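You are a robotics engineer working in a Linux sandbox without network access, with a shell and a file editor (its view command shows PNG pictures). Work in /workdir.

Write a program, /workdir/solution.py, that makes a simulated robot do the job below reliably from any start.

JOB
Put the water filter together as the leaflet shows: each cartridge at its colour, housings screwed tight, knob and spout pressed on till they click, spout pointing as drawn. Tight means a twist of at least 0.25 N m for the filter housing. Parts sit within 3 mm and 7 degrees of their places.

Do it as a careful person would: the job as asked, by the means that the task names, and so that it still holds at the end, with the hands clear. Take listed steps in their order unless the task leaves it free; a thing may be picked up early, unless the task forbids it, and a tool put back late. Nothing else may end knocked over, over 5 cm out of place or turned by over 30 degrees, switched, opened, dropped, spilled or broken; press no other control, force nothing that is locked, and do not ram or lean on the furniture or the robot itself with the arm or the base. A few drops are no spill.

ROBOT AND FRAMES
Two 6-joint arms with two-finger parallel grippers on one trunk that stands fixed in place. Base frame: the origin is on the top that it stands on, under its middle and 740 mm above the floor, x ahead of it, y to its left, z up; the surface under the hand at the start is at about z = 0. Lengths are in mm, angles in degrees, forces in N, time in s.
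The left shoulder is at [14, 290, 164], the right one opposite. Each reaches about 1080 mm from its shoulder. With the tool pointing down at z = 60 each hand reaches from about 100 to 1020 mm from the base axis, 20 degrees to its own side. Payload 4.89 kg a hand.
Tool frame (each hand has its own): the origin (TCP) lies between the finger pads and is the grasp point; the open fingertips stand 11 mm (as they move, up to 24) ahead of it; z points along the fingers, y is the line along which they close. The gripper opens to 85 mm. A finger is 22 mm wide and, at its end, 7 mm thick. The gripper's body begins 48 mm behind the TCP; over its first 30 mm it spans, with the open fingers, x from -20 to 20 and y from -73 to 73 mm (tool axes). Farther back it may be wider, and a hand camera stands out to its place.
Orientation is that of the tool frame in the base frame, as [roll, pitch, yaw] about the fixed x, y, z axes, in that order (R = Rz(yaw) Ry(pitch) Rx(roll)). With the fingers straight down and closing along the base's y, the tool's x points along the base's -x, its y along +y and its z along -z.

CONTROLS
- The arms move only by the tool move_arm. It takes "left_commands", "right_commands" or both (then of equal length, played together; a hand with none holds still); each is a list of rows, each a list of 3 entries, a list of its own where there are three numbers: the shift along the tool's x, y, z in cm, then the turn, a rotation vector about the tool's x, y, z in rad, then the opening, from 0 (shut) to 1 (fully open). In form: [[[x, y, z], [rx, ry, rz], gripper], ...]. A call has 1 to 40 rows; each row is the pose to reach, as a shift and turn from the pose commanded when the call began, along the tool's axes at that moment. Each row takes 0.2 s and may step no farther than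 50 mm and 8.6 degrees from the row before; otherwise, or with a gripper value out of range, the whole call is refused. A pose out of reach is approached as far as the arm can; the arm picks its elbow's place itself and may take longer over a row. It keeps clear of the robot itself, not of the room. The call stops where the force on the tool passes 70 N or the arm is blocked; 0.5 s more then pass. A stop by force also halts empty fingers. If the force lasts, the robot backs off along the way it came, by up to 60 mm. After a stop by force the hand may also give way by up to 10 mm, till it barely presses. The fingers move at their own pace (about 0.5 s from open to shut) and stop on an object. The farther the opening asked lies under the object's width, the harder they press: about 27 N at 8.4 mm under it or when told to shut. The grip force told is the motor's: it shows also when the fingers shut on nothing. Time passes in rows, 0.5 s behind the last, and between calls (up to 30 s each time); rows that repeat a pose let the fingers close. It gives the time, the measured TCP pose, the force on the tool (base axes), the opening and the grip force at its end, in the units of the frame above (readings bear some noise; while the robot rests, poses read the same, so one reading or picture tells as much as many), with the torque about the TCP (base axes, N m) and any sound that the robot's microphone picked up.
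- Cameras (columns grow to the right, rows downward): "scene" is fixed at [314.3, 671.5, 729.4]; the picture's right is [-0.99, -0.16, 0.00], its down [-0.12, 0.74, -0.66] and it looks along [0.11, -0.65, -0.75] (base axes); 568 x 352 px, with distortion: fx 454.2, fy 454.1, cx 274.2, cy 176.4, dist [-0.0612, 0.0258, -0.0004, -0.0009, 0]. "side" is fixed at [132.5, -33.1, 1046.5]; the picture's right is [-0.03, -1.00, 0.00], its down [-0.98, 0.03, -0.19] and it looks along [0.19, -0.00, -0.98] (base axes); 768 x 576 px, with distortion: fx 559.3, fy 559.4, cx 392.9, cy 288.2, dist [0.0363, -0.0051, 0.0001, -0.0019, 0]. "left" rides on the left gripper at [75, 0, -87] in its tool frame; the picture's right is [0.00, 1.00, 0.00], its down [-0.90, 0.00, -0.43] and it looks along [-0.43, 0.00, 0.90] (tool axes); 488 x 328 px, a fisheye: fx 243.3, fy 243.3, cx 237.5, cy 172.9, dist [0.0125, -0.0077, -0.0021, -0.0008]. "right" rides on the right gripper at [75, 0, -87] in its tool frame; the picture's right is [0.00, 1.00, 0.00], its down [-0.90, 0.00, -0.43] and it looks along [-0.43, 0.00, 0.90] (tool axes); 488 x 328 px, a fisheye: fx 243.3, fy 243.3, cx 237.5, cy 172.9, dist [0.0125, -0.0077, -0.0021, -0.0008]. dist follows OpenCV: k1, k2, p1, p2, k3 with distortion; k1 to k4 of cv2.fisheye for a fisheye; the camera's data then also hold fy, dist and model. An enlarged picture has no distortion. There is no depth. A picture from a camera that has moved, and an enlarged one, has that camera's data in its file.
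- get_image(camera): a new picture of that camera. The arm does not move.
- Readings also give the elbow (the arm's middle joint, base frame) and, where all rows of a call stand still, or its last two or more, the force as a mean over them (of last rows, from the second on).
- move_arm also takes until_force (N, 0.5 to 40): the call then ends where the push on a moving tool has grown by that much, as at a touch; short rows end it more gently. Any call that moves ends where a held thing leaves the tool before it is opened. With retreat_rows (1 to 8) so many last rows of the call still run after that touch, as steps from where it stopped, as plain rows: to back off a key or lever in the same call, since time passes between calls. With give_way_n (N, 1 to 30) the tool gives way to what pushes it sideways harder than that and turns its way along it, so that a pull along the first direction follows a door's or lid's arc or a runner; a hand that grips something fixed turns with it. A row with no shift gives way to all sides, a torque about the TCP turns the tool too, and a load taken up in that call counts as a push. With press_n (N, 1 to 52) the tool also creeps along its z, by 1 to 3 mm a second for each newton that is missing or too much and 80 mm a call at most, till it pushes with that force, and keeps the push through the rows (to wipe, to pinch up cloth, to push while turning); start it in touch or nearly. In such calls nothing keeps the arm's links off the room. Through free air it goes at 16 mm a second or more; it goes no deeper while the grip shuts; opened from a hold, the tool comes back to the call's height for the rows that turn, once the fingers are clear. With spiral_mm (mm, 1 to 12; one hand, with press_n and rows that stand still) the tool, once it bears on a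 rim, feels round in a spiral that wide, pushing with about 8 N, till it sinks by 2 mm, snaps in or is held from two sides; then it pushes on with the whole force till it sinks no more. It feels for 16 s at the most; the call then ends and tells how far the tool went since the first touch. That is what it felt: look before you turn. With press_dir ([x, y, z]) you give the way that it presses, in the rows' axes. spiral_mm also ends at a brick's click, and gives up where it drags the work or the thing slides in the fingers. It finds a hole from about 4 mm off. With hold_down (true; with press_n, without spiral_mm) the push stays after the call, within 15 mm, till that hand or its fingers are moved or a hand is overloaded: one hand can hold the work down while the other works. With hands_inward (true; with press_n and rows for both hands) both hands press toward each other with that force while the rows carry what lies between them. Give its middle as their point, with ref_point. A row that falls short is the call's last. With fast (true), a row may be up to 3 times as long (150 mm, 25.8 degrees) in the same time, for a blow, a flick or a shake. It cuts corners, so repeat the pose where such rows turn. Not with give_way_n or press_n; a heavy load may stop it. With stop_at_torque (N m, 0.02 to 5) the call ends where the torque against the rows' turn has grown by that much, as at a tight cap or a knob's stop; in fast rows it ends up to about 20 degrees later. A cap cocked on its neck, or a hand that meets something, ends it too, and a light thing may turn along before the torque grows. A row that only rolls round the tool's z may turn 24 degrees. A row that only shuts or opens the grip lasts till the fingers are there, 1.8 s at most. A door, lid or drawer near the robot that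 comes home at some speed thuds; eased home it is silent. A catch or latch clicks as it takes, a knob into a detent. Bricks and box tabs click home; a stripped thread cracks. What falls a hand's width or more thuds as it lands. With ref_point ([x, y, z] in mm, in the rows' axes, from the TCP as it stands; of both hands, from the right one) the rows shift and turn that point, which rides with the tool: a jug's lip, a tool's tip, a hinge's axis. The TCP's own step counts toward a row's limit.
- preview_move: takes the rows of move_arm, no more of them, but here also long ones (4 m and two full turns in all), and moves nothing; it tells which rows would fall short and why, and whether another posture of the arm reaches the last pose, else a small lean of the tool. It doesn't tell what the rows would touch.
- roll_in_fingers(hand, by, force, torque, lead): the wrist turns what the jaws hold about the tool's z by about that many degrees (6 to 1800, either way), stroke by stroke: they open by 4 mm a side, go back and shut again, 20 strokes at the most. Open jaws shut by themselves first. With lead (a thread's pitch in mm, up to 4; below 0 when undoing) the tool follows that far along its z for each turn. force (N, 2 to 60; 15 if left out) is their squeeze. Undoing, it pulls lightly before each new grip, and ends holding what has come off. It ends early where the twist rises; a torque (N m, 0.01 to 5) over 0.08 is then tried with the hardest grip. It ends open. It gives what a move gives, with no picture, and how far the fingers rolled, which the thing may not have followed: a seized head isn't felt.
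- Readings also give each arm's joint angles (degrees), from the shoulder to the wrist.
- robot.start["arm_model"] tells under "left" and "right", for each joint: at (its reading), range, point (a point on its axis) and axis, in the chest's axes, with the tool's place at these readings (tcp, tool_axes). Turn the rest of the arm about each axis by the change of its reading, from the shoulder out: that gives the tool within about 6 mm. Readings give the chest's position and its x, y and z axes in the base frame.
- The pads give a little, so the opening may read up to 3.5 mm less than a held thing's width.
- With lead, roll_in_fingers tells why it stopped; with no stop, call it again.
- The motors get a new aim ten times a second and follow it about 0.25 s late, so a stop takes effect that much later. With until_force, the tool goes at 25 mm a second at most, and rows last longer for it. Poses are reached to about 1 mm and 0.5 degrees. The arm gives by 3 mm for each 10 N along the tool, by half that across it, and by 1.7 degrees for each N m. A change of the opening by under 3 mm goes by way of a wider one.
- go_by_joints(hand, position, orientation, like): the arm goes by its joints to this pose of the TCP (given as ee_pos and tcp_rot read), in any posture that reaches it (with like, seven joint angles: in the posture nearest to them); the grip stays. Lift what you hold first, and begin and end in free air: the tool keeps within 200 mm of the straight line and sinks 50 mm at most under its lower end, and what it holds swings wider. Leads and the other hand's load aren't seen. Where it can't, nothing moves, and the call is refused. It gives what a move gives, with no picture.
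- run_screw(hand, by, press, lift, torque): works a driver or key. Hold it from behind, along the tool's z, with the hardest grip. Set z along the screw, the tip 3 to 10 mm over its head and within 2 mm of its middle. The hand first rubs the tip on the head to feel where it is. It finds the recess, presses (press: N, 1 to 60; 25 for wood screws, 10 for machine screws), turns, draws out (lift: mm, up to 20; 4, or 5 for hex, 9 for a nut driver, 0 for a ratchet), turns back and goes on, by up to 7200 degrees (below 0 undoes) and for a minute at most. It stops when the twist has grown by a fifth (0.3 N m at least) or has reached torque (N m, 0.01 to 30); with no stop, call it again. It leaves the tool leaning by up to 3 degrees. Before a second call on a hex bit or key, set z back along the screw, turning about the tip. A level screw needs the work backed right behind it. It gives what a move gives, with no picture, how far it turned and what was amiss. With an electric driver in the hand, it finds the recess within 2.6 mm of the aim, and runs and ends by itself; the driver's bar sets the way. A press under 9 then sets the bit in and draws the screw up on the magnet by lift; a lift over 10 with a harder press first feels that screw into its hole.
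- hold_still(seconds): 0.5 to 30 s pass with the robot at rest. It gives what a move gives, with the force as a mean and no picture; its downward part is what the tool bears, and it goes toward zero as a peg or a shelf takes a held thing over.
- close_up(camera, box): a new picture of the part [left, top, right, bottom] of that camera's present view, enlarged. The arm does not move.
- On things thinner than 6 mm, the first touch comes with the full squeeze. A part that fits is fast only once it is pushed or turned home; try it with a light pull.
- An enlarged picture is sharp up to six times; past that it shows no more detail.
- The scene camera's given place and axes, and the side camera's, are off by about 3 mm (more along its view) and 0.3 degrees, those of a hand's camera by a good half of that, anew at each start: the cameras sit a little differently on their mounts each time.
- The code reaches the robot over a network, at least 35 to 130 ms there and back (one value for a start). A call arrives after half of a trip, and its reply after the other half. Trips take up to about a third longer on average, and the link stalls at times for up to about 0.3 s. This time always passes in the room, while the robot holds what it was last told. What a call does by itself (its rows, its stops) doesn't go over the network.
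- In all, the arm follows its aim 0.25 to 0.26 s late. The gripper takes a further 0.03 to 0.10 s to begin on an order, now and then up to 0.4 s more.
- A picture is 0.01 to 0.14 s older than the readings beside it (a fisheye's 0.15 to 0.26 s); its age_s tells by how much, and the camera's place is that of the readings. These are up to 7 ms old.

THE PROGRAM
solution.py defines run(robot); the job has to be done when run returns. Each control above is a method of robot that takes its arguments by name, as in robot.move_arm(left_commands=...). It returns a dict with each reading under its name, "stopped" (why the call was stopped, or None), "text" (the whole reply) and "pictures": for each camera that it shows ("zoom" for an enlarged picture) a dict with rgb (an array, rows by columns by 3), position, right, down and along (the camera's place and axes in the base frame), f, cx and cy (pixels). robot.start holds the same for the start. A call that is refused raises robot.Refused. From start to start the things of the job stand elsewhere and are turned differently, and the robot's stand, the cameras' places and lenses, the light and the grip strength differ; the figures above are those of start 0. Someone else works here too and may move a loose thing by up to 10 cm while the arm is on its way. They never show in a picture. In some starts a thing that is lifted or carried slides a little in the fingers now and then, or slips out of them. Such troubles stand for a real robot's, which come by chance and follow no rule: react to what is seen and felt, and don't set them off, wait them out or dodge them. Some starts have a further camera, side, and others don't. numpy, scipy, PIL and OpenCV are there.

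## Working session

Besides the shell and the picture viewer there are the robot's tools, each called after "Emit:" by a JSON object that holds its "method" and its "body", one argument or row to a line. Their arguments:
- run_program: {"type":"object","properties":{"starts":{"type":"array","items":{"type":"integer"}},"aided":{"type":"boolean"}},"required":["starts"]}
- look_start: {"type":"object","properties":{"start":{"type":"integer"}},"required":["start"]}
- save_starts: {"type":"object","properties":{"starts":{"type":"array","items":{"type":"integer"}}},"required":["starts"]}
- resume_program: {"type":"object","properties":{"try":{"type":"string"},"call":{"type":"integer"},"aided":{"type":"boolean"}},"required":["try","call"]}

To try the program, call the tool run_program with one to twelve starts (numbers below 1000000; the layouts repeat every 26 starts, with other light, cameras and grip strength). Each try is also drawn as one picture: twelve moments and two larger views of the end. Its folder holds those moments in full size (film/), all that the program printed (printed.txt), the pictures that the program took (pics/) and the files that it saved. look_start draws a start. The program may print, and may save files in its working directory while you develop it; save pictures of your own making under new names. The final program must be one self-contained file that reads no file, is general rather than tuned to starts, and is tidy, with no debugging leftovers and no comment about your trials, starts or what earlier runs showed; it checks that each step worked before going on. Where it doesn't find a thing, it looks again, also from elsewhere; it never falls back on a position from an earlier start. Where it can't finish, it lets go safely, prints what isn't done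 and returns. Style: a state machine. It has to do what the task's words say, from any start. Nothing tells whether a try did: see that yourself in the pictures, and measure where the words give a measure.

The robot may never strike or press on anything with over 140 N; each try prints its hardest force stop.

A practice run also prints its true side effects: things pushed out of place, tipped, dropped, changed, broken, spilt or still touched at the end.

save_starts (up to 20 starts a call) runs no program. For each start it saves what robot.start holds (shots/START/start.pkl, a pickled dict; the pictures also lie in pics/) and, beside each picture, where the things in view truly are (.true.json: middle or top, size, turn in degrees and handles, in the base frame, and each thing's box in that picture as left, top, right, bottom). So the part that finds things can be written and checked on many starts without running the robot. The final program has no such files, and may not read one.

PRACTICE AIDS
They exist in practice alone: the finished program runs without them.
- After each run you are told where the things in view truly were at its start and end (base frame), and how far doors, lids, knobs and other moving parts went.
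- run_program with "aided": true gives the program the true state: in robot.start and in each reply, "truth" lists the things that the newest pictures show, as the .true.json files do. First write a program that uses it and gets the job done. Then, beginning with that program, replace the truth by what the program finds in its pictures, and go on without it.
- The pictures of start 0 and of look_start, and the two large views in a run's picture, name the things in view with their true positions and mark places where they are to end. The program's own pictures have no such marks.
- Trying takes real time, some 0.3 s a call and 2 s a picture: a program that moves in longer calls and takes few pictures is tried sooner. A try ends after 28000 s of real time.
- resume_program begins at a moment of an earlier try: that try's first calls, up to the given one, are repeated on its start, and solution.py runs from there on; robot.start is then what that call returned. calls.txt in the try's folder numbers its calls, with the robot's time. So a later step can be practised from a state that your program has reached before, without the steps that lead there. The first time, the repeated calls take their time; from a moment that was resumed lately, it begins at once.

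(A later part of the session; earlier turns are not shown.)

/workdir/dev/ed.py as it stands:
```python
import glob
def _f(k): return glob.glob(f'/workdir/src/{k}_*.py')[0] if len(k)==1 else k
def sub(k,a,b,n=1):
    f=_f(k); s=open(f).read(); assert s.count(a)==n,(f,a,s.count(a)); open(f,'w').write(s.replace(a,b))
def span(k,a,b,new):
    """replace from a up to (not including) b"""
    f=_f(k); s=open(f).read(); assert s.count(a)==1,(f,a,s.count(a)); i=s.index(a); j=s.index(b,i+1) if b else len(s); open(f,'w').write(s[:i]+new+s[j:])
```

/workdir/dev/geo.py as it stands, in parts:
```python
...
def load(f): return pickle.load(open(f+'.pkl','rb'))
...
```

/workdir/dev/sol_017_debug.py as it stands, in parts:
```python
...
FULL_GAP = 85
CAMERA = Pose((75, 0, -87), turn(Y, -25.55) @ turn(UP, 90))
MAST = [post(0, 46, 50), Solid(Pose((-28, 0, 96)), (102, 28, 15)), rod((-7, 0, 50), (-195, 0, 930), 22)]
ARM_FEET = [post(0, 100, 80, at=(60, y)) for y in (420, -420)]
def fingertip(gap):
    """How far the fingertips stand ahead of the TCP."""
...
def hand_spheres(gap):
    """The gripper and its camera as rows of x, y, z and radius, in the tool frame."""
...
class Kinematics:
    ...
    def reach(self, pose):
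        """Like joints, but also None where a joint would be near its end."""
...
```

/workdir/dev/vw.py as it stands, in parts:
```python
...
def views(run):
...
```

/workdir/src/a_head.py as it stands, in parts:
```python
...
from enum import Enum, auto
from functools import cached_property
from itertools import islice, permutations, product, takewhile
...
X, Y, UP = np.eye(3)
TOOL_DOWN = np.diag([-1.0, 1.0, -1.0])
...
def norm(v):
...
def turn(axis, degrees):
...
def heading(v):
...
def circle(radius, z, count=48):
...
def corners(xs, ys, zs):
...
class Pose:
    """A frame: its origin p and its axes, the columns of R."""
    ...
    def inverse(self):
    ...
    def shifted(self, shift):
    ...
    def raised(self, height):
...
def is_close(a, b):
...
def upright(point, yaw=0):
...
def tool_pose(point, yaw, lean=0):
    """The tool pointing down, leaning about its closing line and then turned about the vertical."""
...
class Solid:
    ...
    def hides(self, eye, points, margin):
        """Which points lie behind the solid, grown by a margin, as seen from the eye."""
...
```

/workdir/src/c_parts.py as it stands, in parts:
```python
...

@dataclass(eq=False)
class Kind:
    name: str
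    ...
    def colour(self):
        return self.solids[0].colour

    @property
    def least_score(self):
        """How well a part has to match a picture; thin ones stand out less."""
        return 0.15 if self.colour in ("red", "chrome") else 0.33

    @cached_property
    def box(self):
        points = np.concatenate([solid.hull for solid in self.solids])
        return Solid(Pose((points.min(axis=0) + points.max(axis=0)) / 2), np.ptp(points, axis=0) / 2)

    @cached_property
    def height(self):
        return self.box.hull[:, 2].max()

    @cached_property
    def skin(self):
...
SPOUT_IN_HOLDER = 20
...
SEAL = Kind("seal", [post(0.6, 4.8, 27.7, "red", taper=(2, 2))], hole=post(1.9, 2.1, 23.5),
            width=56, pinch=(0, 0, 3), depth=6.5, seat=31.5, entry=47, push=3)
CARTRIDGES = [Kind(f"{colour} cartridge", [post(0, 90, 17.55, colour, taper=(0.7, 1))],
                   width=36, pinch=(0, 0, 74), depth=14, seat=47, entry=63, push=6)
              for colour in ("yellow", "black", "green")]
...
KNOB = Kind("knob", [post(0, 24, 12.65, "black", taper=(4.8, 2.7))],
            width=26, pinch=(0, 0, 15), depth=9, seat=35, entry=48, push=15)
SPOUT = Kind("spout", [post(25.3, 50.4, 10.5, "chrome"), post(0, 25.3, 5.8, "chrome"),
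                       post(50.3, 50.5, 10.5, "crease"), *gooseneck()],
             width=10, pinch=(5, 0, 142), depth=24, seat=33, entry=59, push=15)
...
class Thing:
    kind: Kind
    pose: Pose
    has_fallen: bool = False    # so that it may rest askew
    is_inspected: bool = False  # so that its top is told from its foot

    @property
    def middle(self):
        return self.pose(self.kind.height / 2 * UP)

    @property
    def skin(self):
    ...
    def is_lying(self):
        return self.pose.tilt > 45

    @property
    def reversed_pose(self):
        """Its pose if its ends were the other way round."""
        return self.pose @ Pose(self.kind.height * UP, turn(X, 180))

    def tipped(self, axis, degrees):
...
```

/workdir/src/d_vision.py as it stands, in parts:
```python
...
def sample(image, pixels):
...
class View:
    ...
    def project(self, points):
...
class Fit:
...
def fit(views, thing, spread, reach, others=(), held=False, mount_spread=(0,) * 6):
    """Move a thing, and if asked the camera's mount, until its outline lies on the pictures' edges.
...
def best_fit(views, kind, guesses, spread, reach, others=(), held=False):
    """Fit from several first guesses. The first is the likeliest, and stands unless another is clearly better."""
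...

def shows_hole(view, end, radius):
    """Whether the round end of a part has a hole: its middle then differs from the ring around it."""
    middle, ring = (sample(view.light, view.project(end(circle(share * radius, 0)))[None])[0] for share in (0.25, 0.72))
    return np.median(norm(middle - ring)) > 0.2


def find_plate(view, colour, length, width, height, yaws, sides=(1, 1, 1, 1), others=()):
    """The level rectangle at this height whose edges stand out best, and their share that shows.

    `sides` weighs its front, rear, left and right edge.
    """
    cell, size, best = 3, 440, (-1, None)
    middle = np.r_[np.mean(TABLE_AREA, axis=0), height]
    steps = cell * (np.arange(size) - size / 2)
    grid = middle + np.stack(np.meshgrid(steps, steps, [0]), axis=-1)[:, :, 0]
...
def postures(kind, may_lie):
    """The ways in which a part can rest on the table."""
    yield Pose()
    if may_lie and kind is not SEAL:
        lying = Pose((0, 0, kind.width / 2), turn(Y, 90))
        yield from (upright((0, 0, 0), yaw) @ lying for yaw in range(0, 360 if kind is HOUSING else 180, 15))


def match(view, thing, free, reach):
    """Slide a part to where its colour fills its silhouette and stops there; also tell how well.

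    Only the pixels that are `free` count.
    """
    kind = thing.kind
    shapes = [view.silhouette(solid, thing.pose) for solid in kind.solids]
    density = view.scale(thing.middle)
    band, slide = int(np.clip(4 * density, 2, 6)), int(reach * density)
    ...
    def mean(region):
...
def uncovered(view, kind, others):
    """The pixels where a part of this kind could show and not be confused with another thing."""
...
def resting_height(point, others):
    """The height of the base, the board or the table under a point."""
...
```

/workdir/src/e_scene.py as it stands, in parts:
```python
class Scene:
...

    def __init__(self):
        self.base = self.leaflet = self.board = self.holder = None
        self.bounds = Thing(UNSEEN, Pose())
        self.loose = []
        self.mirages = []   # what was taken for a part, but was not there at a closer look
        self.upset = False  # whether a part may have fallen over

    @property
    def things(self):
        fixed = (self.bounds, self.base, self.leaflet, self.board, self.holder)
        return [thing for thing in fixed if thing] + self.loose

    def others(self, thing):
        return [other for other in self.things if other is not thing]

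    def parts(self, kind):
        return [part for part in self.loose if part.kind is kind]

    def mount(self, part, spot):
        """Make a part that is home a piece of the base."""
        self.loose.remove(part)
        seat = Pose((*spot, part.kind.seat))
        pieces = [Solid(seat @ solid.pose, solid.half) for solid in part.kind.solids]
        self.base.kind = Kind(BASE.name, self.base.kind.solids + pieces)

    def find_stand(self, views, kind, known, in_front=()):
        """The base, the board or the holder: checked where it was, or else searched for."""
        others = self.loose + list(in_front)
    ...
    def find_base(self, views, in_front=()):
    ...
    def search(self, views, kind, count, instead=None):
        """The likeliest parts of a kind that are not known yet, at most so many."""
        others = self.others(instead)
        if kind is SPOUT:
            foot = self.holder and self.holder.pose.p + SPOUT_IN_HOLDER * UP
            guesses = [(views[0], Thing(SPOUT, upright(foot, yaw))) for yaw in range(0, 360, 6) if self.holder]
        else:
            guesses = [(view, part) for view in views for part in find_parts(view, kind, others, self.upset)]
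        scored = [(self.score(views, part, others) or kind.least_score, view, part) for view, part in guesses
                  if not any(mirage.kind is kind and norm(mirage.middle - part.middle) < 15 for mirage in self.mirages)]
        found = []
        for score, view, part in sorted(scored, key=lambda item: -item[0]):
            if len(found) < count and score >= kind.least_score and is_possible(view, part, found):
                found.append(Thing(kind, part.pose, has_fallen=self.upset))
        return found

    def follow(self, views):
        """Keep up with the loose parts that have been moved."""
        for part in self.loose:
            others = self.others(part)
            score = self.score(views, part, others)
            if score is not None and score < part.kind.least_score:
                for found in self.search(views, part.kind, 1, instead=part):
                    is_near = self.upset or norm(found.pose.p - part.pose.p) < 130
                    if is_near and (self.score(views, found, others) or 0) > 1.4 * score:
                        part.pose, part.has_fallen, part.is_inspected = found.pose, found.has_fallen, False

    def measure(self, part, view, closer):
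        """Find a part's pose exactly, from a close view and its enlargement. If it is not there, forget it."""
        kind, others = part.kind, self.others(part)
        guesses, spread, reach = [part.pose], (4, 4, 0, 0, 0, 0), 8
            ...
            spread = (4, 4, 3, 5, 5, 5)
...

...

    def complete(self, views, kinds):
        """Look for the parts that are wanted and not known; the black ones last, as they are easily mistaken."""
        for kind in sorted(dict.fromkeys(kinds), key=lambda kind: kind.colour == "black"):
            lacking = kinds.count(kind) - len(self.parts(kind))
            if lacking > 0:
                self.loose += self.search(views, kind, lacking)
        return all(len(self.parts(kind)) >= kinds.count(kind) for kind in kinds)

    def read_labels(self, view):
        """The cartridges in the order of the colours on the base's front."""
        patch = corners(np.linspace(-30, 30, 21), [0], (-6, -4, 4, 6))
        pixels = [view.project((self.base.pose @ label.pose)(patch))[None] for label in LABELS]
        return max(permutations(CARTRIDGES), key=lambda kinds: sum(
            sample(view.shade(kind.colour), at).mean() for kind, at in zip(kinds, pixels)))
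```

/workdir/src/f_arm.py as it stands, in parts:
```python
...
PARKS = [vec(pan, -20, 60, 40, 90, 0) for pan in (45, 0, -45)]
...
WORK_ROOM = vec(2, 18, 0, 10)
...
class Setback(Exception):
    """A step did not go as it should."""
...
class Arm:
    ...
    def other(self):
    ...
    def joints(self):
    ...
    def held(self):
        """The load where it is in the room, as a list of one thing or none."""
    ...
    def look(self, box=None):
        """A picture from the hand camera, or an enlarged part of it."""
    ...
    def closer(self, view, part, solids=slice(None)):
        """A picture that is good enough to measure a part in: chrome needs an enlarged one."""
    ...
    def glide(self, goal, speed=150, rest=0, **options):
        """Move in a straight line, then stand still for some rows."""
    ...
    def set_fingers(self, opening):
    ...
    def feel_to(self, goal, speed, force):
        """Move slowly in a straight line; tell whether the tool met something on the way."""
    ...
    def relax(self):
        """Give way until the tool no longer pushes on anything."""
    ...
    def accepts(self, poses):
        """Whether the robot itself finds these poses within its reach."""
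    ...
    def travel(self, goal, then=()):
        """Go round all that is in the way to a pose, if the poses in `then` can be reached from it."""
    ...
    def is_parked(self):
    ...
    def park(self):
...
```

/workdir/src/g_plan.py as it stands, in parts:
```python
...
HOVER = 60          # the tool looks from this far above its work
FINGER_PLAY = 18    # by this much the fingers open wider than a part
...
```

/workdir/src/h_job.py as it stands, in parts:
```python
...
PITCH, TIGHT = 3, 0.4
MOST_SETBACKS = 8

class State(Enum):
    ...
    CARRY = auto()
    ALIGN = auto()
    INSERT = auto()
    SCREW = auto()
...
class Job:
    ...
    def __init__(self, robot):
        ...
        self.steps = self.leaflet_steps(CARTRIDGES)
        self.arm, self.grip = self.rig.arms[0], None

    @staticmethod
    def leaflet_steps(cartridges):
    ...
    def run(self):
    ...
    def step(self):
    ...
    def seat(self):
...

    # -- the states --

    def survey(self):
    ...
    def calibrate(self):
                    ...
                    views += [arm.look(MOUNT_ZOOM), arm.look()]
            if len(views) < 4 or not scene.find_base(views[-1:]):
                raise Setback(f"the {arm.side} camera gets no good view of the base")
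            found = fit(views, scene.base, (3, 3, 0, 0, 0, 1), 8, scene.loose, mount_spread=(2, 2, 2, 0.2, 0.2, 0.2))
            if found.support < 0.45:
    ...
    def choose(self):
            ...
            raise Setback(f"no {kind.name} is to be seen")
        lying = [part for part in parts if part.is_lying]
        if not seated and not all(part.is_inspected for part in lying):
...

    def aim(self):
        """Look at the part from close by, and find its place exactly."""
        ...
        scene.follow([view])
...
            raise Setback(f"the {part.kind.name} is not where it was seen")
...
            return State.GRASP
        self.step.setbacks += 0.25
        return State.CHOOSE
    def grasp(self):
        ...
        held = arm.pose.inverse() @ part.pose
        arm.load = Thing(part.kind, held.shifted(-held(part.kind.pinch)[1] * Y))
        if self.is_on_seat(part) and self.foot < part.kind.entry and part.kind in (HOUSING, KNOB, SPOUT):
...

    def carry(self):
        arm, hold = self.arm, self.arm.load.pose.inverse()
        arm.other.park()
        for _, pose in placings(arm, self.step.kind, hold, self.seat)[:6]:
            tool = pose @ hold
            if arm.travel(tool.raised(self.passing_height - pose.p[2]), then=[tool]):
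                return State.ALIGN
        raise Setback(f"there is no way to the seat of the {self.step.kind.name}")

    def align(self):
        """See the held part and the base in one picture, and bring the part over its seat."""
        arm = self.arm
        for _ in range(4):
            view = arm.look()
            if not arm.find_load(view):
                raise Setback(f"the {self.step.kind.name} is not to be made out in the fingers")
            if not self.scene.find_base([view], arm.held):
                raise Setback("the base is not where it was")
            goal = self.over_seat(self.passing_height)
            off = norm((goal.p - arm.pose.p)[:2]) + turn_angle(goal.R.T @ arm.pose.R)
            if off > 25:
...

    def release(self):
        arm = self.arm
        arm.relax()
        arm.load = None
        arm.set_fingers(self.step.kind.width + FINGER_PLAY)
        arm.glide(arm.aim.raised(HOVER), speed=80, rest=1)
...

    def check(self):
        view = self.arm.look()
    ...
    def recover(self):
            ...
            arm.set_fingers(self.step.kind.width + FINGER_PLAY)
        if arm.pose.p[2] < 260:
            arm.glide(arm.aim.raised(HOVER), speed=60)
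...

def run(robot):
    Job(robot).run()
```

View /tmp/m.png

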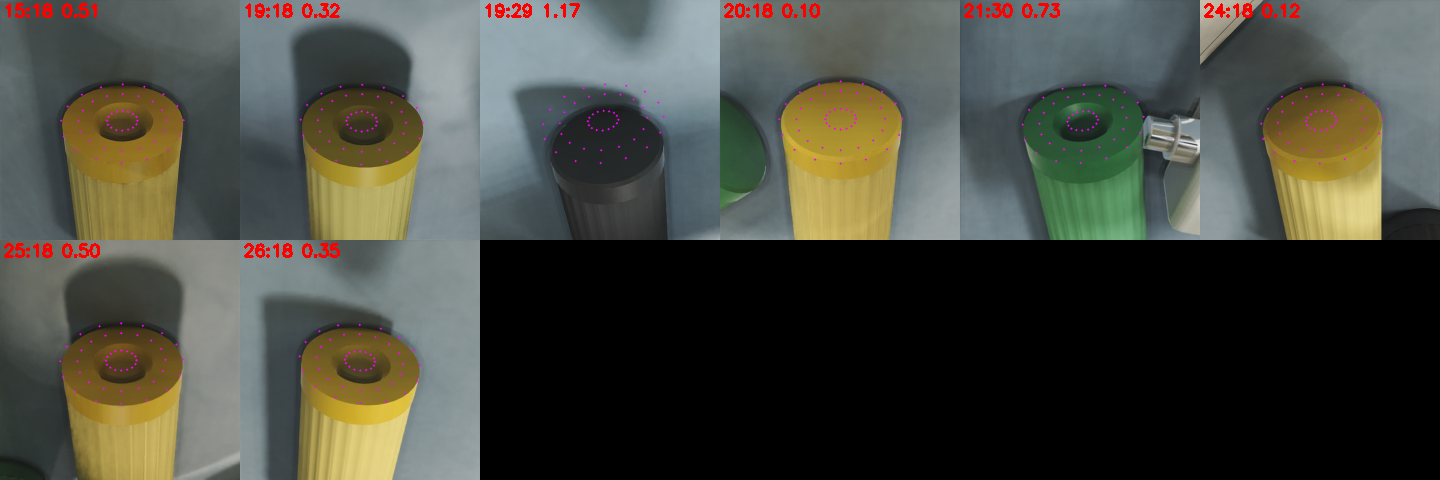

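```bash
cd /workdir && export OMP_NUM_THREADS=1; grep -B3 -m1 "^!!! release" runs/020_start24/log.txt | cut -c1-520; grep -B4 -m1 "^!!! grasp" runs/020_start16/log.txt | cut -c1-520; grep -A7 -m1 "^CHECK \[10 green\|^CHECK \[9 green" runs/020_start21/log.txt | cut -c1-200;  grep -B8 -m1 "did not close" runs/020_start21/log.txt | cut -c1-170; grep -A40 "^DROP knob" runs/020_start21/log.txt | grep -E "fit|scene|grasp" | cut -c1-200 | head -5; grep -h "preview" runs/020_start*/log.txt | sed 's/.*preview//; s/[0-9.-]\+/N/g' | cut -c1-200 | sort | uniq -c | sort -rn | head -5
```

```text
   #79 l1  [342.6, 291.6, 128.3] [-177.4, 61.8, -132.4] F [2.4, -5.7, -0.7] Mz -0.08 gap 35.4 
   #80 l1  [342.7, 291.5, 128.3] [-177.3, 61.9, -132.3] F [0.3, -0.1, -0.4] Mz -0.01 gap 53.6 
   #81 l5  [344.1, 291.7, 156.2] [-179.2, 62.3, -133.5] F [0.4, 0.1, 0.1] Mz 0.04 gap 53.6 left hand out of reach, approached as far as the arm can: row 3 (row 3: the arm would meet the robot's body; short by 16.0 mm and 0.0 degrees)
!!! release Setback the left arm did not get to its goal: out of reach
     fit v34 housing sup 0.63 ev 51 at [ 163.  -261.5    0. ] moved [-3.1  1.8  0. ] turned 0.0 err [-1.   0.5 -0.5] tilt 0.0/0  (1)
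GRASP [9 housing sb0] t=353 real=538 #154
   #155 r1  [164.8, -262.9, 154.0] [179.9, 0.0, 45.2] F [0.2, -0.1, 0.3] Mz 0.0 gap 73.2 
   #156 r10 {'until_force': 4} [163.6, -262.1, 113.3] [-180.0, 0.0, 45.2] F [-1.2, 0.2, 0.5] Mz 0.01 gap 73.2 right hand out of reach, approached as far as the arm can: row 10 (row 10: the arm would meet the robot's body; short by 5.0 mm and 0.0 degrees)
!!! grasp Setback the right arm did not get to its goal: out of reach
CHECK [9 green cartridge sb1] t=247 real=362 #162
   #163 look 33
     fit v33 base sup 0.81 ev 40 at [305.   80.5   0. ] moved [ 0.7 -0.2  0. ] turned 0.2 err [0.5 0.5 0. ] tilt 0.0/0  (1)
     fit v33 green cartridge sup 0.21 ev 63 at [305.1  29.7  46.1] moved [ 0.3 -0.8 -0.9] turned 0.3 err [ 0.3  0.5 -0.9] tilt 0.3/0  (1)
!!! check Setback the green cartridge is not to be seen on its seat
RECOVER [9 green cartridge sb2] t=247 real=365 #163
   #164 l5  [298.8, 28.2, 247.0] [179.5, 59.8, 179.4] F [-0.2, 0.7, 0.8] Mz 0.02 gap 54.7 
SURVEY [9 green cartridge sb2] t=249 real=366 #164
     grasp left slant 0 cost 50 [79.8 59.8 34.5]
AIM [10 knob sb0] t=268 real=394 #176
   #177 look 36
     fit v36 knob sup 0.51 ev 19 at [78.4 58.9  0. ] moved [-1.4 -0.9  0. ] turned 0.0 err [ 0.4 -0.1  0. ] tilt 0.0/0  (1)
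GRASP [10 knob sb0] t=268 real=396 #177
   #178 l1  [79.1, 58.9, 82.4] [180.0, 0.0, 75.1] F [-0.2, -0.5, -0.5] Mz 0.0 gap 44.6 
   #179 l10 {'until_force': 4} [78.0, 58.7, 34.7] [180.0, 0.0, 75.1] F [-0.5, -0.2, 0.4] Mz 0.02 gap 44.6 
   #180 l1  [78.0, 58.6, 34.7] [180.0, 0.1, 75.1] F [0.8, -0.2, 0.1] Mz 0.01 gap 16.9 
!!! grasp Setback the fingers did not close on the knob
     scene base [305.  82.   0.]; leaflet [443.  90.   0.]; seal boar [170. 165.   0.]; spout hol [ 467. -189.   -0.]; knob [176. -43.   0.]
     grasp right slant 0 cost 19 [175.6 -43.3  30. ]
     fit v42 knob sup 0.38 ev 12 at [175.4 -42.6   0. ] moved [-0.3  0.7  0. ] turned 0.0 err [ 1.4 -0.6 -1. ] tilt 0.0/86  (1)
     fit v43 knob HELD sup 0.41 ev 21 at [275.7 -56.4  67.3] moved [ 0.8 -0.2 -3.4] turned 1.4 err [-0.  -0.3  2.3] tilt 1.5/86  (1)
     fit v43 base sup 0.59 ev 73 at [305.2  79.4   0. ] moved [ 0.7 -3.   0. ] turned 0.0 err [ 0.7 -0.6  0. ] tilt 0.0/0  (1)
     12  right hand would fall short: row N (row N: the arm would meet the robot's body; short by N mm and N degrees; no clear posture reaches the last pose from here; it does with the tool turned by [N, N, N
      6  left hand would fall short: row N (row N: the arm would meet the robot's body; short by N mm and N degrees; no clear posture reaches the last pose from here; it does with the tool turned by [N, N, N]
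```

```bash
cd /workdir && export OMP_NUM_THREADS=1; grep -A42 -m1 "did not close" runs/020_start21/log.txt | grep -E "fit|scene|grasp|until|l1 " | cut -c1-200 | head -12; python3 dev/vw.py 3 520 020_start21:36 020_start21:39 020_start21:42
```

```text
!!! grasp Setback the fingers did not close on the knob
   #181 l1  [78.0, 58.6, 34.7] [180.0, 0.1, 75.1] F [-1.0, 0.2, -0.1] Mz 0.0 gap 44.7 
     scene base [304.  82.   0.]; leaflet [439.  93.   0.]; seal boar [170. 165.   0.]; spout hol [ 467. -188.   -0.]; knob [ 80. 114.   0.]
     grasp left slant 0 cost 25 [ 80.1 113.9  30. ]
     fit v39 knob sup 0.79 ev 26 at [ 79.7 113.7   0. ] moved [-0.3 -0.3  0. ] turned 0.0 err [-0.3 -0.3  0. ] tilt 0.0/0  (1)
   #196 l1  [79.2, 114.5, 77.3] [-179.8, -0.2, 29.9] F [0.6, -0.8, 0.7] Mz -0.01 gap 44.7 
   #197 l10 {'until_force': 4} [79.7, 113.6, 30.2] [179.8, -0.1, 29.9] F [-0.3, -0.2, -0.2] Mz 0.02 gap 44.7 
   #198 l1  [79.7, 113.6, 30.2] [179.8, -0.1, 30.0] F [0.3, 0.4, 0.8] Mz -0.01 gap 25.4 
     scene base [305.  82.   0.]; leaflet [443.  90.   0.]; seal boar [170. 165.   0.]; spout hol [ 467. -189.   -0.]; knob [176. -43.   0.]
     grasp right slant 0 cost 19 [175.6 -43.3  30. ]
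```

View /tmp/m.png

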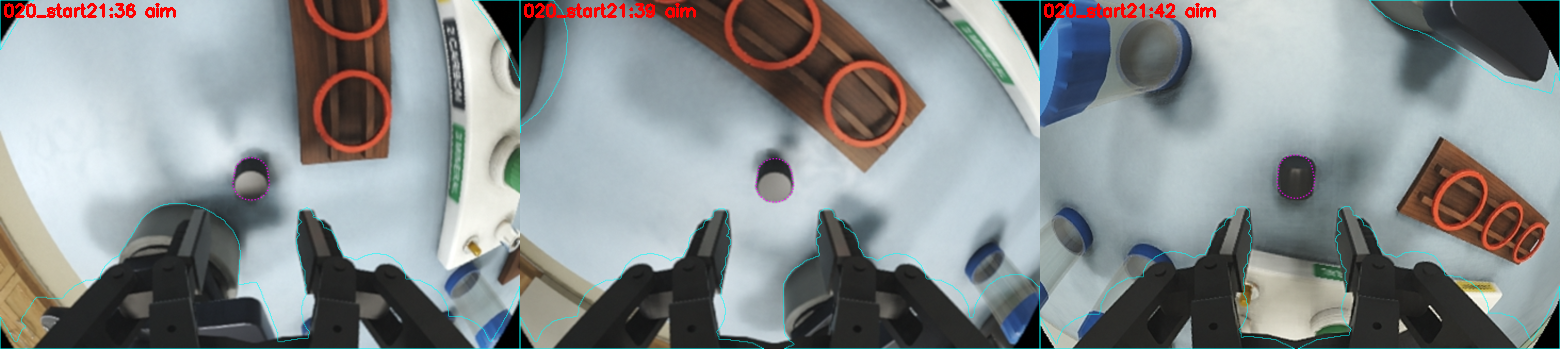

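```bash
cd /workdir/dev && python3 - <<'EOF'
from ed import *
sub('a','''from functools import cached_property''','''from functools import cached_property''')
span('c','''    has_fallen: bool = False''','''    @property
    def middle''','''    is_doubtful: bool = False   # it may have fallen, and has not had a close look since

''')
sub('c','''        return self.pose.tilt > 45
''','''        return 45 < self.pose.tilt <= 135

    @property
    def is_standing(self):
        return self.pose.tilt <= 45
''')
sub('c','''        return self.pose @ Pose(self.kind.height * UP, turn(X, 180))
''','''        return self.pose @ self.kind.reversal
''')
sub('c','''    @cached_property
    def skin(self):
        """Points on the surface''','''    @property
    def reversal(self):
        """The turn that swaps its ends."""
        return Pose(self.height * UP, turn(X, 180))

    @property
    def on_side(self):
        """Its pose when it lies along x, with its middle over the origin."""
        return Pose((-self.height / 2, 0, self.width / 2), turn(Y, 90))

    @cached_property
    def skin(self):
        """Points on the surface''')
span('d','''def shows_hole''','''def find_plate''','''def hole_darkness(view, end, radius):
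    """How much darker than the face around it a patch on a part's round end is, as a hole would be."""
    steps = np.linspace(-1.5, 1.5, 61)
    grid = np.stack(np.meshgrid(steps, steps, [0]), axis=-1)[:, :, 0]
    face = cv2.GaussianBlur(sample(view.light.mean(axis=2), view.project(end(radius * grid))), (0, 0), 1)
    dents = cv2.morphologyEx(face, cv2.MORPH_BLACKHAT, cv2.getStructuringElement(cv2.MORPH_ELLIPSE, (23, 23)))
    return np.percentile(dents[norm(grid) < 0.6], 88)


''')
span('d','''    if may_lie and kind is not SEAL:''','''def match''','''    if may_lie and kind is not SEAL:
        yaws = range(0, 180 if kind in CARTRIDGES else 360, 15)
        yield from (upright((0, 0, 0), yaw) @ kind.on_side for yaw in yaws)


''')
sub('e','''found.append(Thing(kind, part.pose, has_fallen=self.upset))''','''found.append(Thing(kind, part.pose, is_doubtful=self.upset))''')
sub('e','''part.pose, part.has_fallen, part.is_inspected = found.pose, found.has_fallen, False''','''part.pose, part.is_doubtful = found.pose, found.is_doubtful''')
span('e','''    def measure(self''','''    def read_labels''','''    def complete(self, views, kinds):
        """Look for the parts that are wanted and not known; the black ones last, as they are easily mistaken."""
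        for kind in sorted(dict.fromkeys(kinds), key=lambda kind: kind.colour == "black"):
            lacking = kinds.count(kind) - len(self.parts(kind))
            if lacking > 0:
                self.loose += self.search(views, kind, lacking)
        return all(len(self.parts(kind)) >= kinds.count(kind) for kind in kinds)

    def likely_poses(self, part, view):
        """The ways of resting about its place that match a picture best, for a part that may have fallen."""
        kind, others = part.kind, self.others(part)
        free, place = uncovered(view, kind, others), (*part.middle[:2], resting_height(part.middle, others))
        found = [match(view, Thing(kind, posture.shifted(place)), free, 30) for posture in postures(kind, True)]
        return [thing.pose for _, thing in sorted(found, key=lambda item: -item[0])]

    def identify(self, part, view, guesses):
        """Find out how a part rests, be it askew on something else; tell whether it is there at all."""
        kind, others = part.kind, self.others(part)
        level = best_fit([view], kind, guesses, (4, 4, 0, 0, 0, 5), 5, others)
        tipped = [Thing(kind, level.pose).tipped(sign * axis, angle)
                  for axis in (X, Y) for sign in (1, -1) for angle in (8, 16)]
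        askew = best_fit([view], kind, [level.pose] + tipped, (4, 4, 5, 5, 5, 5), 5, others)
        return self.confirm(part, askew if askew.evidence > 1.3 * level.evidence else level)

    def measure(self, part, view, closer):
        """Find a part's place exactly, from a close view and its enlargement; tell whether it is there at all."""
        kind, others = part.kind, self.others(part)
        if kind is SPOUT and part.is_standing:
            is_in_holder = self.holder and self.holder.distance(part.pose.p[None])[0] < 0
            foot = self.holder.pose.p + SPOUT_IN_HOLDER * UP if is_in_holder else part.pose.p
            guesses = [upright(foot, heading(part.pose.R[:, 0]) + yaw) for yaw in (0, -5, 5, -10, 10)]
            found = best_fit([closer], kind, guesses, (1.5, 1.5, 0, 0, 0, 3), 4, others)
        else:
            found = best_fit([closer], kind, [part.pose], (4, 4, 0, 0, 0, 5 * part.is_lying), 8, others)
        score = self.score([view], Thing(kind, found.pose), others) if part.is_standing else None
        return self.confirm(part, found, (score or 1) >= kind.least_score)

    def confirm(self, part, found, has_colour=True):
        """Take over a fit. If it is too poor, forget the part, and don't be taken in by it again."""
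        if found.support > 0.25 and has_colour:
            part.pose = found.pose
            return True
        self.loose.remove(part)
        self.mirages.append(part)
        return False

    def free_spots(self, part, radius):
        """Places on the table with this much room around them, the best first."""
        spots = self.base.pose(corners(np.arange(-400, 401, 40), np.arange(-330, 60, 40), [10]))
        room = np.min([thing.distance(spots) for thing in self.others(part)]
                      + [solid.distance(spots) - 50 for solid in MAST + ARM_FEET], axis=0) - radius
        cost = norm(spots - part.middle) - 4 * np.minimum(room, 50)
        return [spot * (1, 1, 0) for spot in spots[np.argsort(cost)][np.take(room, np.argsort(cost)) > 0]]

''')
span('g','''@dataclass
class Grasp''',None,'''class Goal(Enum):
    """Where a part is taken: to its seat, or to a free spot of the table from which it can be taken better."""
    SEAT = auto()
    UPRIGHT = auto()
    ON_SIDE = auto()


@dataclass
class Grasp:
    arm: Arm
    part: Thing
    hold: Pose      # the tool in the part's frame
    goal: Goal
    cost: float
    setbacks: int = 0

    @property
    def tool(self):
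        return self.part.pose @ self.hold


def slant(tool):
    return 180 - tool.tilt


def holds(kind, lean, goal):
    """The ways to hold a part with the tool this far off its axis, each from the deepest to the shallowest.

    A part that is to lie on its side is held by its foot, any other by its top.
    """
    end = kind.reversal if goal is Goal.ON_SIDE else Pose()
    for yaw in range(0, 360, 180 if kind is SPOUT else 15):
        for sign in {1, -1} if lean else {1}:
            tool = end @ tool_pose(kind.pinch, yaw, sign * lean)
            yield [tool @ Pose((0, 0, share * kind.depth - fingertip(kind.width))) for share in (1, 0.75, 0.5, 0.33)]


def effort(arm, tool, width, part=None, slack=0):
    """How awkward it is to hold a part of this width at a tool pose and above it; infinite where it can't be done."""
    qs = [arm.kinematics.reach(tool.raised(height)) for height in (0, HOVER / 3, HOVER)]
    if any(q is None for q in qs):
        return np.inf
    spare = np.concatenate([arm.room(qs, width + play, ignore=[part], other=PARKS[0]) - WORK_ROOM
                            for play in (0, FINGER_PLAY)])
    if spare.min() < -slack:
        return np.inf
    cramped = np.maximum(14 - spare.min(axis=1), 0).mean()
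    return slant(tool) + 2 * cramped + 0.1 * max(abs(qs[0][5]) - 120, 0)


def placings(arm, part, hold, goal, seat):
    """The part's poses at its goal that this hold allows, each with its cost, the best first."""
    kind, found = part.kind, []
    if goal is Goal.SEAT:
        hand = hand_spheres(kind.width)
        lift = 3.5 - min((hold(hand[:, :3])[:, 2] - hand[:, 3]).min(), 0)
        for yaw in range(0, 360, 360 if kind is SPOUT else 15):
            pose = seat @ upright((0, 0, 0), yaw)
            tool = (pose @ hold).raised(lift)
            view_across = tool.R[:, 0] @ seat.R[:, 1]
            found.append((effort(arm, tool, kind.width, part) + 8 * (1 - abs(view_across)) + 4 * view_across, pose))
    else:
        posture = (kind.on_side if goal is Goal.ON_SIDE else Pose()) @ upright((0, 0, 0), -heading(hold.axis))
        radius = (kind.height if goal is Goal.ON_SIDE else kind.width) / 2 + 25
        for rank, spot in enumerate(arm.rig.scene.free_spots(part, radius)[:30]):
            poses = [upright(spot, yaw) @ posture for yaw in range(0, 360, 30)]
            found += [(effort(arm, (pose @ hold).raised(2), kind.width, part) + rank, pose) for pose in poses]
            if sum(cost < np.inf for cost, _ in found) >= 12:
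                break
    return sorted((item for item in found if item[0] < np.inf), key=lambda item: item[0])


def grasps(rig, parts, lean, goal, seat, failed):
    """The best grasps on these parts from which they can be taken to the goal. Those that have failed come last."""
    found = []
    for arm, part in product(rig.arms, parts):
        kind, placing_costs = part.kind, {}
        for depths in holds(kind, lean, goal):
            tool = part.pose @ depths[0]
            if slant(tool) > 62 or abs(tool.R[2, 1]) > 0.55 or arm.kinematics.reach(tool) is None:
                continue
            costs = (effort(arm, part.pose @ hold, kind.width, part) + 10 * i for i, hold in enumerate(depths))
            cost, hold = next(((cost, hold) for cost, hold in zip(costs, depths) if cost < np.inf), (np.inf, None))
            if hold is None:
                continue
            alike = np.sign(hold.R[0, 0].round(2) if kind is SPOUT else 0), np.sign(hold.R[2, 0].round(2))
            if alike not in placing_costs:
                options = placings(arm, part, hold, goal, seat)
                placing_costs[alike] = options[0][0] if options else np.inf
            turning = np.abs(arm.kinematics.joints(tool) - arm.joints).max()
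            cost += placing_costs[alike] + 0.03 * turning + 6 * (not arm.other.is_parked())
            cost += 0.01 * norm(tool.p - seat.p) + 0.03 * norm(tool.p - arm.kinematics.base)
            cost += 30 * abs(tool.R[2, 1]) + 30 * sum(is_close(tool, other) for other in failed)
            if kind is SPOUT and hold.R[0, 0] > 0:
                cost += 25  # the gooseneck would hide the plug from the camera
            if cost < np.inf:
                found.append(Grasp(arm, part, hold, goal, cost))
    return sorted(found, key=lambda grasp: grasp.cost)[:8]


def tactics(part):
    """The goals and leans with which to try to take a part, in the order of choice."""
    can_be_set_down = part.kind not in (SEAL, SPOUT)
    if part.is_standing:
        return ([(Goal.SEAT, 0), (Goal.SEAT, 15)] + can_be_set_down * [(Goal.UPRIGHT, lean) for lean in (0, 30, 45, 60)]
                + [(Goal.SEAT, 30), (Goal.SEAT, 45)])
    return (part.is_lying * [(Goal.UPRIGHT, lean) for lean in (60, 75, 45, 90, 30)]
            + [(Goal.ON_SIDE, lean) for lean in (45, 60, 90, 75)])


def outlooks(rig, part, faces):
    """Arms and tool poses from which a face of a part is in plain view, the best first.

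    Each face is given as a pose whose z points into it.
    """
    found = []
    for face, yaw, lean, distance in product(faces, range(0, 360, 30), (-20, 0, 20), (170, 240, 330)):
        tool = tool_pose((0, 0, 0), yaw, lean)
        camera = tool @ CAMERA
        eye, facing = face.p - distance * camera.axis, face.axis @ camera.axis
        if facing > 0.55 and not any(thing.hides(eye, face.p[None] + 10 * UP, 5)[0] for thing in rig.scene.others(part)):
            tool = tool.shifted(eye - camera.p)
            found += [(distance - 300 * facing + 0.1 * norm(tool.p - arm.pose.p) + 0.1 * norm(tool.p - arm.kinematics.base),
                       arm, tool) for arm in rig.arms]
    return ((arm, tool) for _, arm, tool in sorted(found, key=lambda item: item[0])
            if effort(arm, tool, FULL_GAP - FINGER_PLAY, slack=-10) < np.inf)


''')
sub('h','''import''','''import''',0)
sub('h','''MOST_SETBACKS = 8''','''HOLE_DARKNESS = 0.1
MOST_SETBACKS = 12''')
sub('h','''    ALIGN = auto()
''','''    SET_DOWN = auto()
    ALIGN = auto()
''')
sub('h','''        self.arm, self.grip = self.rig.arms[0], None
''','''        self.arm, self.grip = self.rig.arms[0], None
        self.failed = []    # the tool poses of grasps that came to nothing
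''')
sub('h','''    # -- the states --
''','''    def look_at(self, part, faces):
        """Take a camera to where it has one of these faces of a part in plain view."""
        for self.arm, tool in islice(outlooks(self.rig, part, faces), 12):
            self.arm.other.park()
            self.arm.opening = FULL_GAP
            if self.arm.travel(tool):
                return self.arm.look()
        raise Setback(f"no camera gets a close view of the {part.kind.name}")

    def let_go(self):
        arm = self.arm
        arm.relax()
        arm.load = None
        arm.set_fingers(self.step.kind.width + FINGER_PLAY)
        arm.glide(arm.aim.raised(HOVER), speed=80, rest=1)

    # -- the states --
''')
sub('h','''            if len(views) < 4 or not scene.find_base(views[-1:]):
                raise Setback(f"the {arm.side} camera gets no good view of the base")
''','''            if len(views) < 4:
                raise Setback(f"the {arm.side} camera gets no good view of the base")
            scene.find_base(views[-1:])
''')
span('h','''        lying = [part for part in parts if part.is_lying]''','''    def aim(self)''','''        if not seated and any(part.is_doubtful for part in parts):
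            return State.INSPECT
        standing = [part for part in parts if part.is_standing]
        for group in [seated] if seated else [[part] for part in parts if part not in standing] + [standing]:
            for goal, lean in tactics(group[0])[:1 if seated else None] if group else ():
                for self.grip in grasps(self.rig, group, lean, goal, self.seat, self.failed):
                    self.arm = self.grip.arm
                    self.arm.other.park()
                    self.arm.opening = min(kind.width + FINGER_PLAY, FULL_GAP)
                    if self.arm.travel(self.grip.tool.raised(HOVER), then=[self.grip.tool]):
                        return State.AIM
        for part in parts:
            part.is_doubtful = True
        raise Setback(f"no hand can reach the {kind.name}")

    def inspect(self):
        """Look at a part that may have fallen: how it rests, and which of its ends has the hole."""
        scene, kind = self.scene, self.step.kind
        part = next(part for part in scene.parts(kind) if part.is_doubtful)
        part.is_doubtful = False
        view = self.look_at(part, [Pose(part.middle, TOOL_DOWN)])
        guesses = scene.likely_poses(part, view)
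        if not scene.identify(part, self.arm.zoom(view, guesses[0](kind.skin)), guesses):
            raise Setback(f"the {kind.name} is not where it seemed to be")
        if kind is KNOB or kind in CARTRIDGES:
            ends = [part.pose, part.reversed_pose]
            if part.is_lying:
                view = self.look_at(part, ends)
            near, far = sorted(ends, key=lambda end: norm(end.p - view.pose.p))
            zoom = self.arm.zoom(view, near(circle(kind.width / 2, 0)))
            part.pose = near if hole_darkness(zoom, near, kind.width / 2) > HOLE_DARKNESS else far
        return State.CHOOSE

''')
sub('h','''        if is_close(self.grip.tool, expected) and not scene.measure(part, view, self.arm.closer(view, part)):
            raise Setback(f"the {part.kind.name} is not where it was seen")
        if is_close(self.grip.tool, expected) and effort(self.arm, self.grip.tool, part.kind, part, slack=2) < np.inf:
            return State.GRASP
''','''        if is_close(self.grip.tool, expected) and not part.is_doubtful:
            if not scene.measure(part, view, self.arm.closer(view, part)):
                raise Setback(f"the {part.kind.name} is not where it was seen")
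            tool = self.grip.tool
            is_free = effort(self.arm, tool, part.kind.width, part, slack=2) < np.inf
            if is_close(tool, expected) and is_free and self.arm.accepts([tool]):
                return State.GRASP
''')
sub('h','''held.shifted(-held(part.kind.pinch)[1] * Y)''','''held.shifted(-held(self.grip.hold.p)[1] * Y)''')
span('h','''    def carry(self)''','''    def align(self)''','''    def carry(self):
        arm, goal, hold = self.arm, self.grip.goal, self.arm.load.pose.inverse()
        arm.other.park()
        for _, pose in placings(arm, self.grip.part, hold, goal, self.seat)[:8]:
            tool, rise = pose @ hold, self.passing_height - pose.p[2] if goal is Goal.SEAT else HOVER
            if arm.travel(tool.raised(rise), then=[tool, tool.raised(HOVER)]):
                return State.ALIGN if goal is Goal.SEAT else State.SET_DOWN
        raise Setback(f"there is no way to take the {self.step.kind.name} along")

    def set_down(self):
        """Lower the part onto what is under it, and leave it there."""
        arm = self.arm
        arm.feel_to(arm.aim.raised(-HOVER - 10), speed=12, force=3)
        self.scene.loose.append(Thing(arm.load.kind, arm.held[0].pose, is_doubtful=True))
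        self.scene.upset = True
        self.step.setbacks += 0.5
        self.let_go()
        return State.CHOOSE

''')
span('h','''    def release(self)''','''    def check(self)''','''    def release(self):
        self.let_go()
        return State.CHECK

''')
span('h','''        if arm.pose.p[2] < 260:''','''def run(robot)''','''        if arm.pose.p[2] < 260 and arm.accepts([arm.aim.raised(HOVER)]):
            arm.glide(arm.aim.raised(HOVER), speed=60)
        if self.grip:
            self.failed.append(self.grip.tool)
            self.grip.setbacks += 1
        if not arm.load or self.grip.setbacks % 3 == 2:
            return State.SURVEY
        if self.grip.setbacks % 3 == 0 and self.grip.goal is Goal.SEAT and self.step.kind is not SPOUT:
            self.grip.goal = Goal.UPRIGHT
        return State.CARRY

    def finish(self):
        """Put back what is still held, and take the hands clear."""
        arm = self.arm
        if arm.load:
            arm.travel((self.grip.part.pose @ arm.load.pose.inverse()).raised(HOVER))
            self.set_down()
        arm.park()
        arm.other.park()
        return State.END


''')
EOF
cd .. && cat dev/plan_test.py | head -40; grep -c "def complete" src/e_scene.py; grep -n "def " src/e_scene.py | tr -s ' ' | tr '\n' ' ' | cut -c1-1200
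```

```text
from ds import *
import time
load_src(globals()); G=globals()
class Rb: pass
def mkrig(s):
    r=Rb(); r.start=pickle.load(open(f'/workdir/shots/{s}/start.pkl','rb')); r.Refused=KeyError
    J=Job(r); rig=J.rig; rig.reply=dict(r.start)
    T=truth_things(G,s); S=rig.scene
    for t in T:
        if t.kind.width: S.loose.append(t)
        else: setattr(S,{BASE:'base',LEAFLET:'leaflet',BOARD:'board',HOLDER:'holder'}[t.kind],t)
    S.bounds=Thing(SURROUNDINGS,S.base.pose)
    def follow(self,poses): put(self,poses[-1]); self.rig.n=getattr(self.rig,'n',0)+len(poses)
    Arm.follow=follow; Arm.accepts=lambda self,p: True
    return J
def put(arm,pose,gap=None):
    d=arm.rig.reply; d[arm.side+'_ee_pos']=pose.p; d[arm.side+'_tcp_rot']=Rotation.from_matrix(pose.R).as_euler('xyz',True)
    d[arm.side+'_finger_gap']=arm.opening if gap is None else gap
if __name__=='__main__':
  for s in map(int,sys.argv[1:]):
    J=mkrig(s); S=J.scene; out=[]; t0=time.time()
    for arm in J.rig.arms: put(arm,arm.kinematics.poses(PARKS)[0])
    o=''
    for hand,point,yaw,lean in OUTLOOKS:
        arm=J.rig.arms[hand]; arm.other.park(); o+='+' if arm.travel(tool_pose(point,yaw,lean)) else '-'
    for arm in J.rig.arms:
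        arm.other.park(); o+=' '
        for point,yaw in MOUNT_VIEWS: o+='+' if arm.travel(S.base.pose@tool_pose(point,yaw)) else '-'
    while J.steps:
        k=J.step.kind
        try:
            J.choose(); g=J.grip; arm=g.arm; S.loose.remove(g.part); arm.load=Thing(k,g.hold.inverse()); put(arm,g.tool.raised(48),k.width); arm.opening=k.width
            J.carry(); yaw=wrap(heading(-arm.pose.R[:,0]))
            out.append('%s%s%s%d>%d'%(k.name[0],arm.side[0].upper(),'/%d/'%round(slant(g.tool)) if slant(g.tool)>1 else '',round(wrap(heading(-g.tool.R[:,0]))),round(yaw)))
            put(arm,J.over_seat(k.seat+60),k.width+18); arm.load=None
        except Setback as e:
            out.append('FAIL '+str(e)); J.arm.load=None
        p=Thing(k,J.seat); S.loose.append(p); S.mount(p,J.steps.pop(0).spot)
    print(s,o,'%.0fs'%(time.time()-t0),J.rig.n,' '.join(out),flush=True)
1
4: def __init__(self): 12: def things(self): 16: def others(self, thing): 19: def parts(self, kind): 22: def mount(self, part, spot): 29: def find_stand(self, views, kind, known, in_front=()): 34: def refined(view, pose, reach): 37: def best(fits): 56: def find_base(self, views, in_front=()): 63: def find_leaflet(self, views): 70: def find_supports(self, views): 74: def score(self, views, part, others): 83: def search(self, views, kind, count, instead=None): 99: def follow(self, views): 110: def complete(self, views, kinds): 118: def likely_poses(self, part, view): 125: def identify(self, part, view, guesses): 134: def measure(self, part, view, closer): 147: def confirm(self, part, found, has_colour=True): 156: def free_spots(self, part, radius): 164: def read_labels(self, view): 
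```

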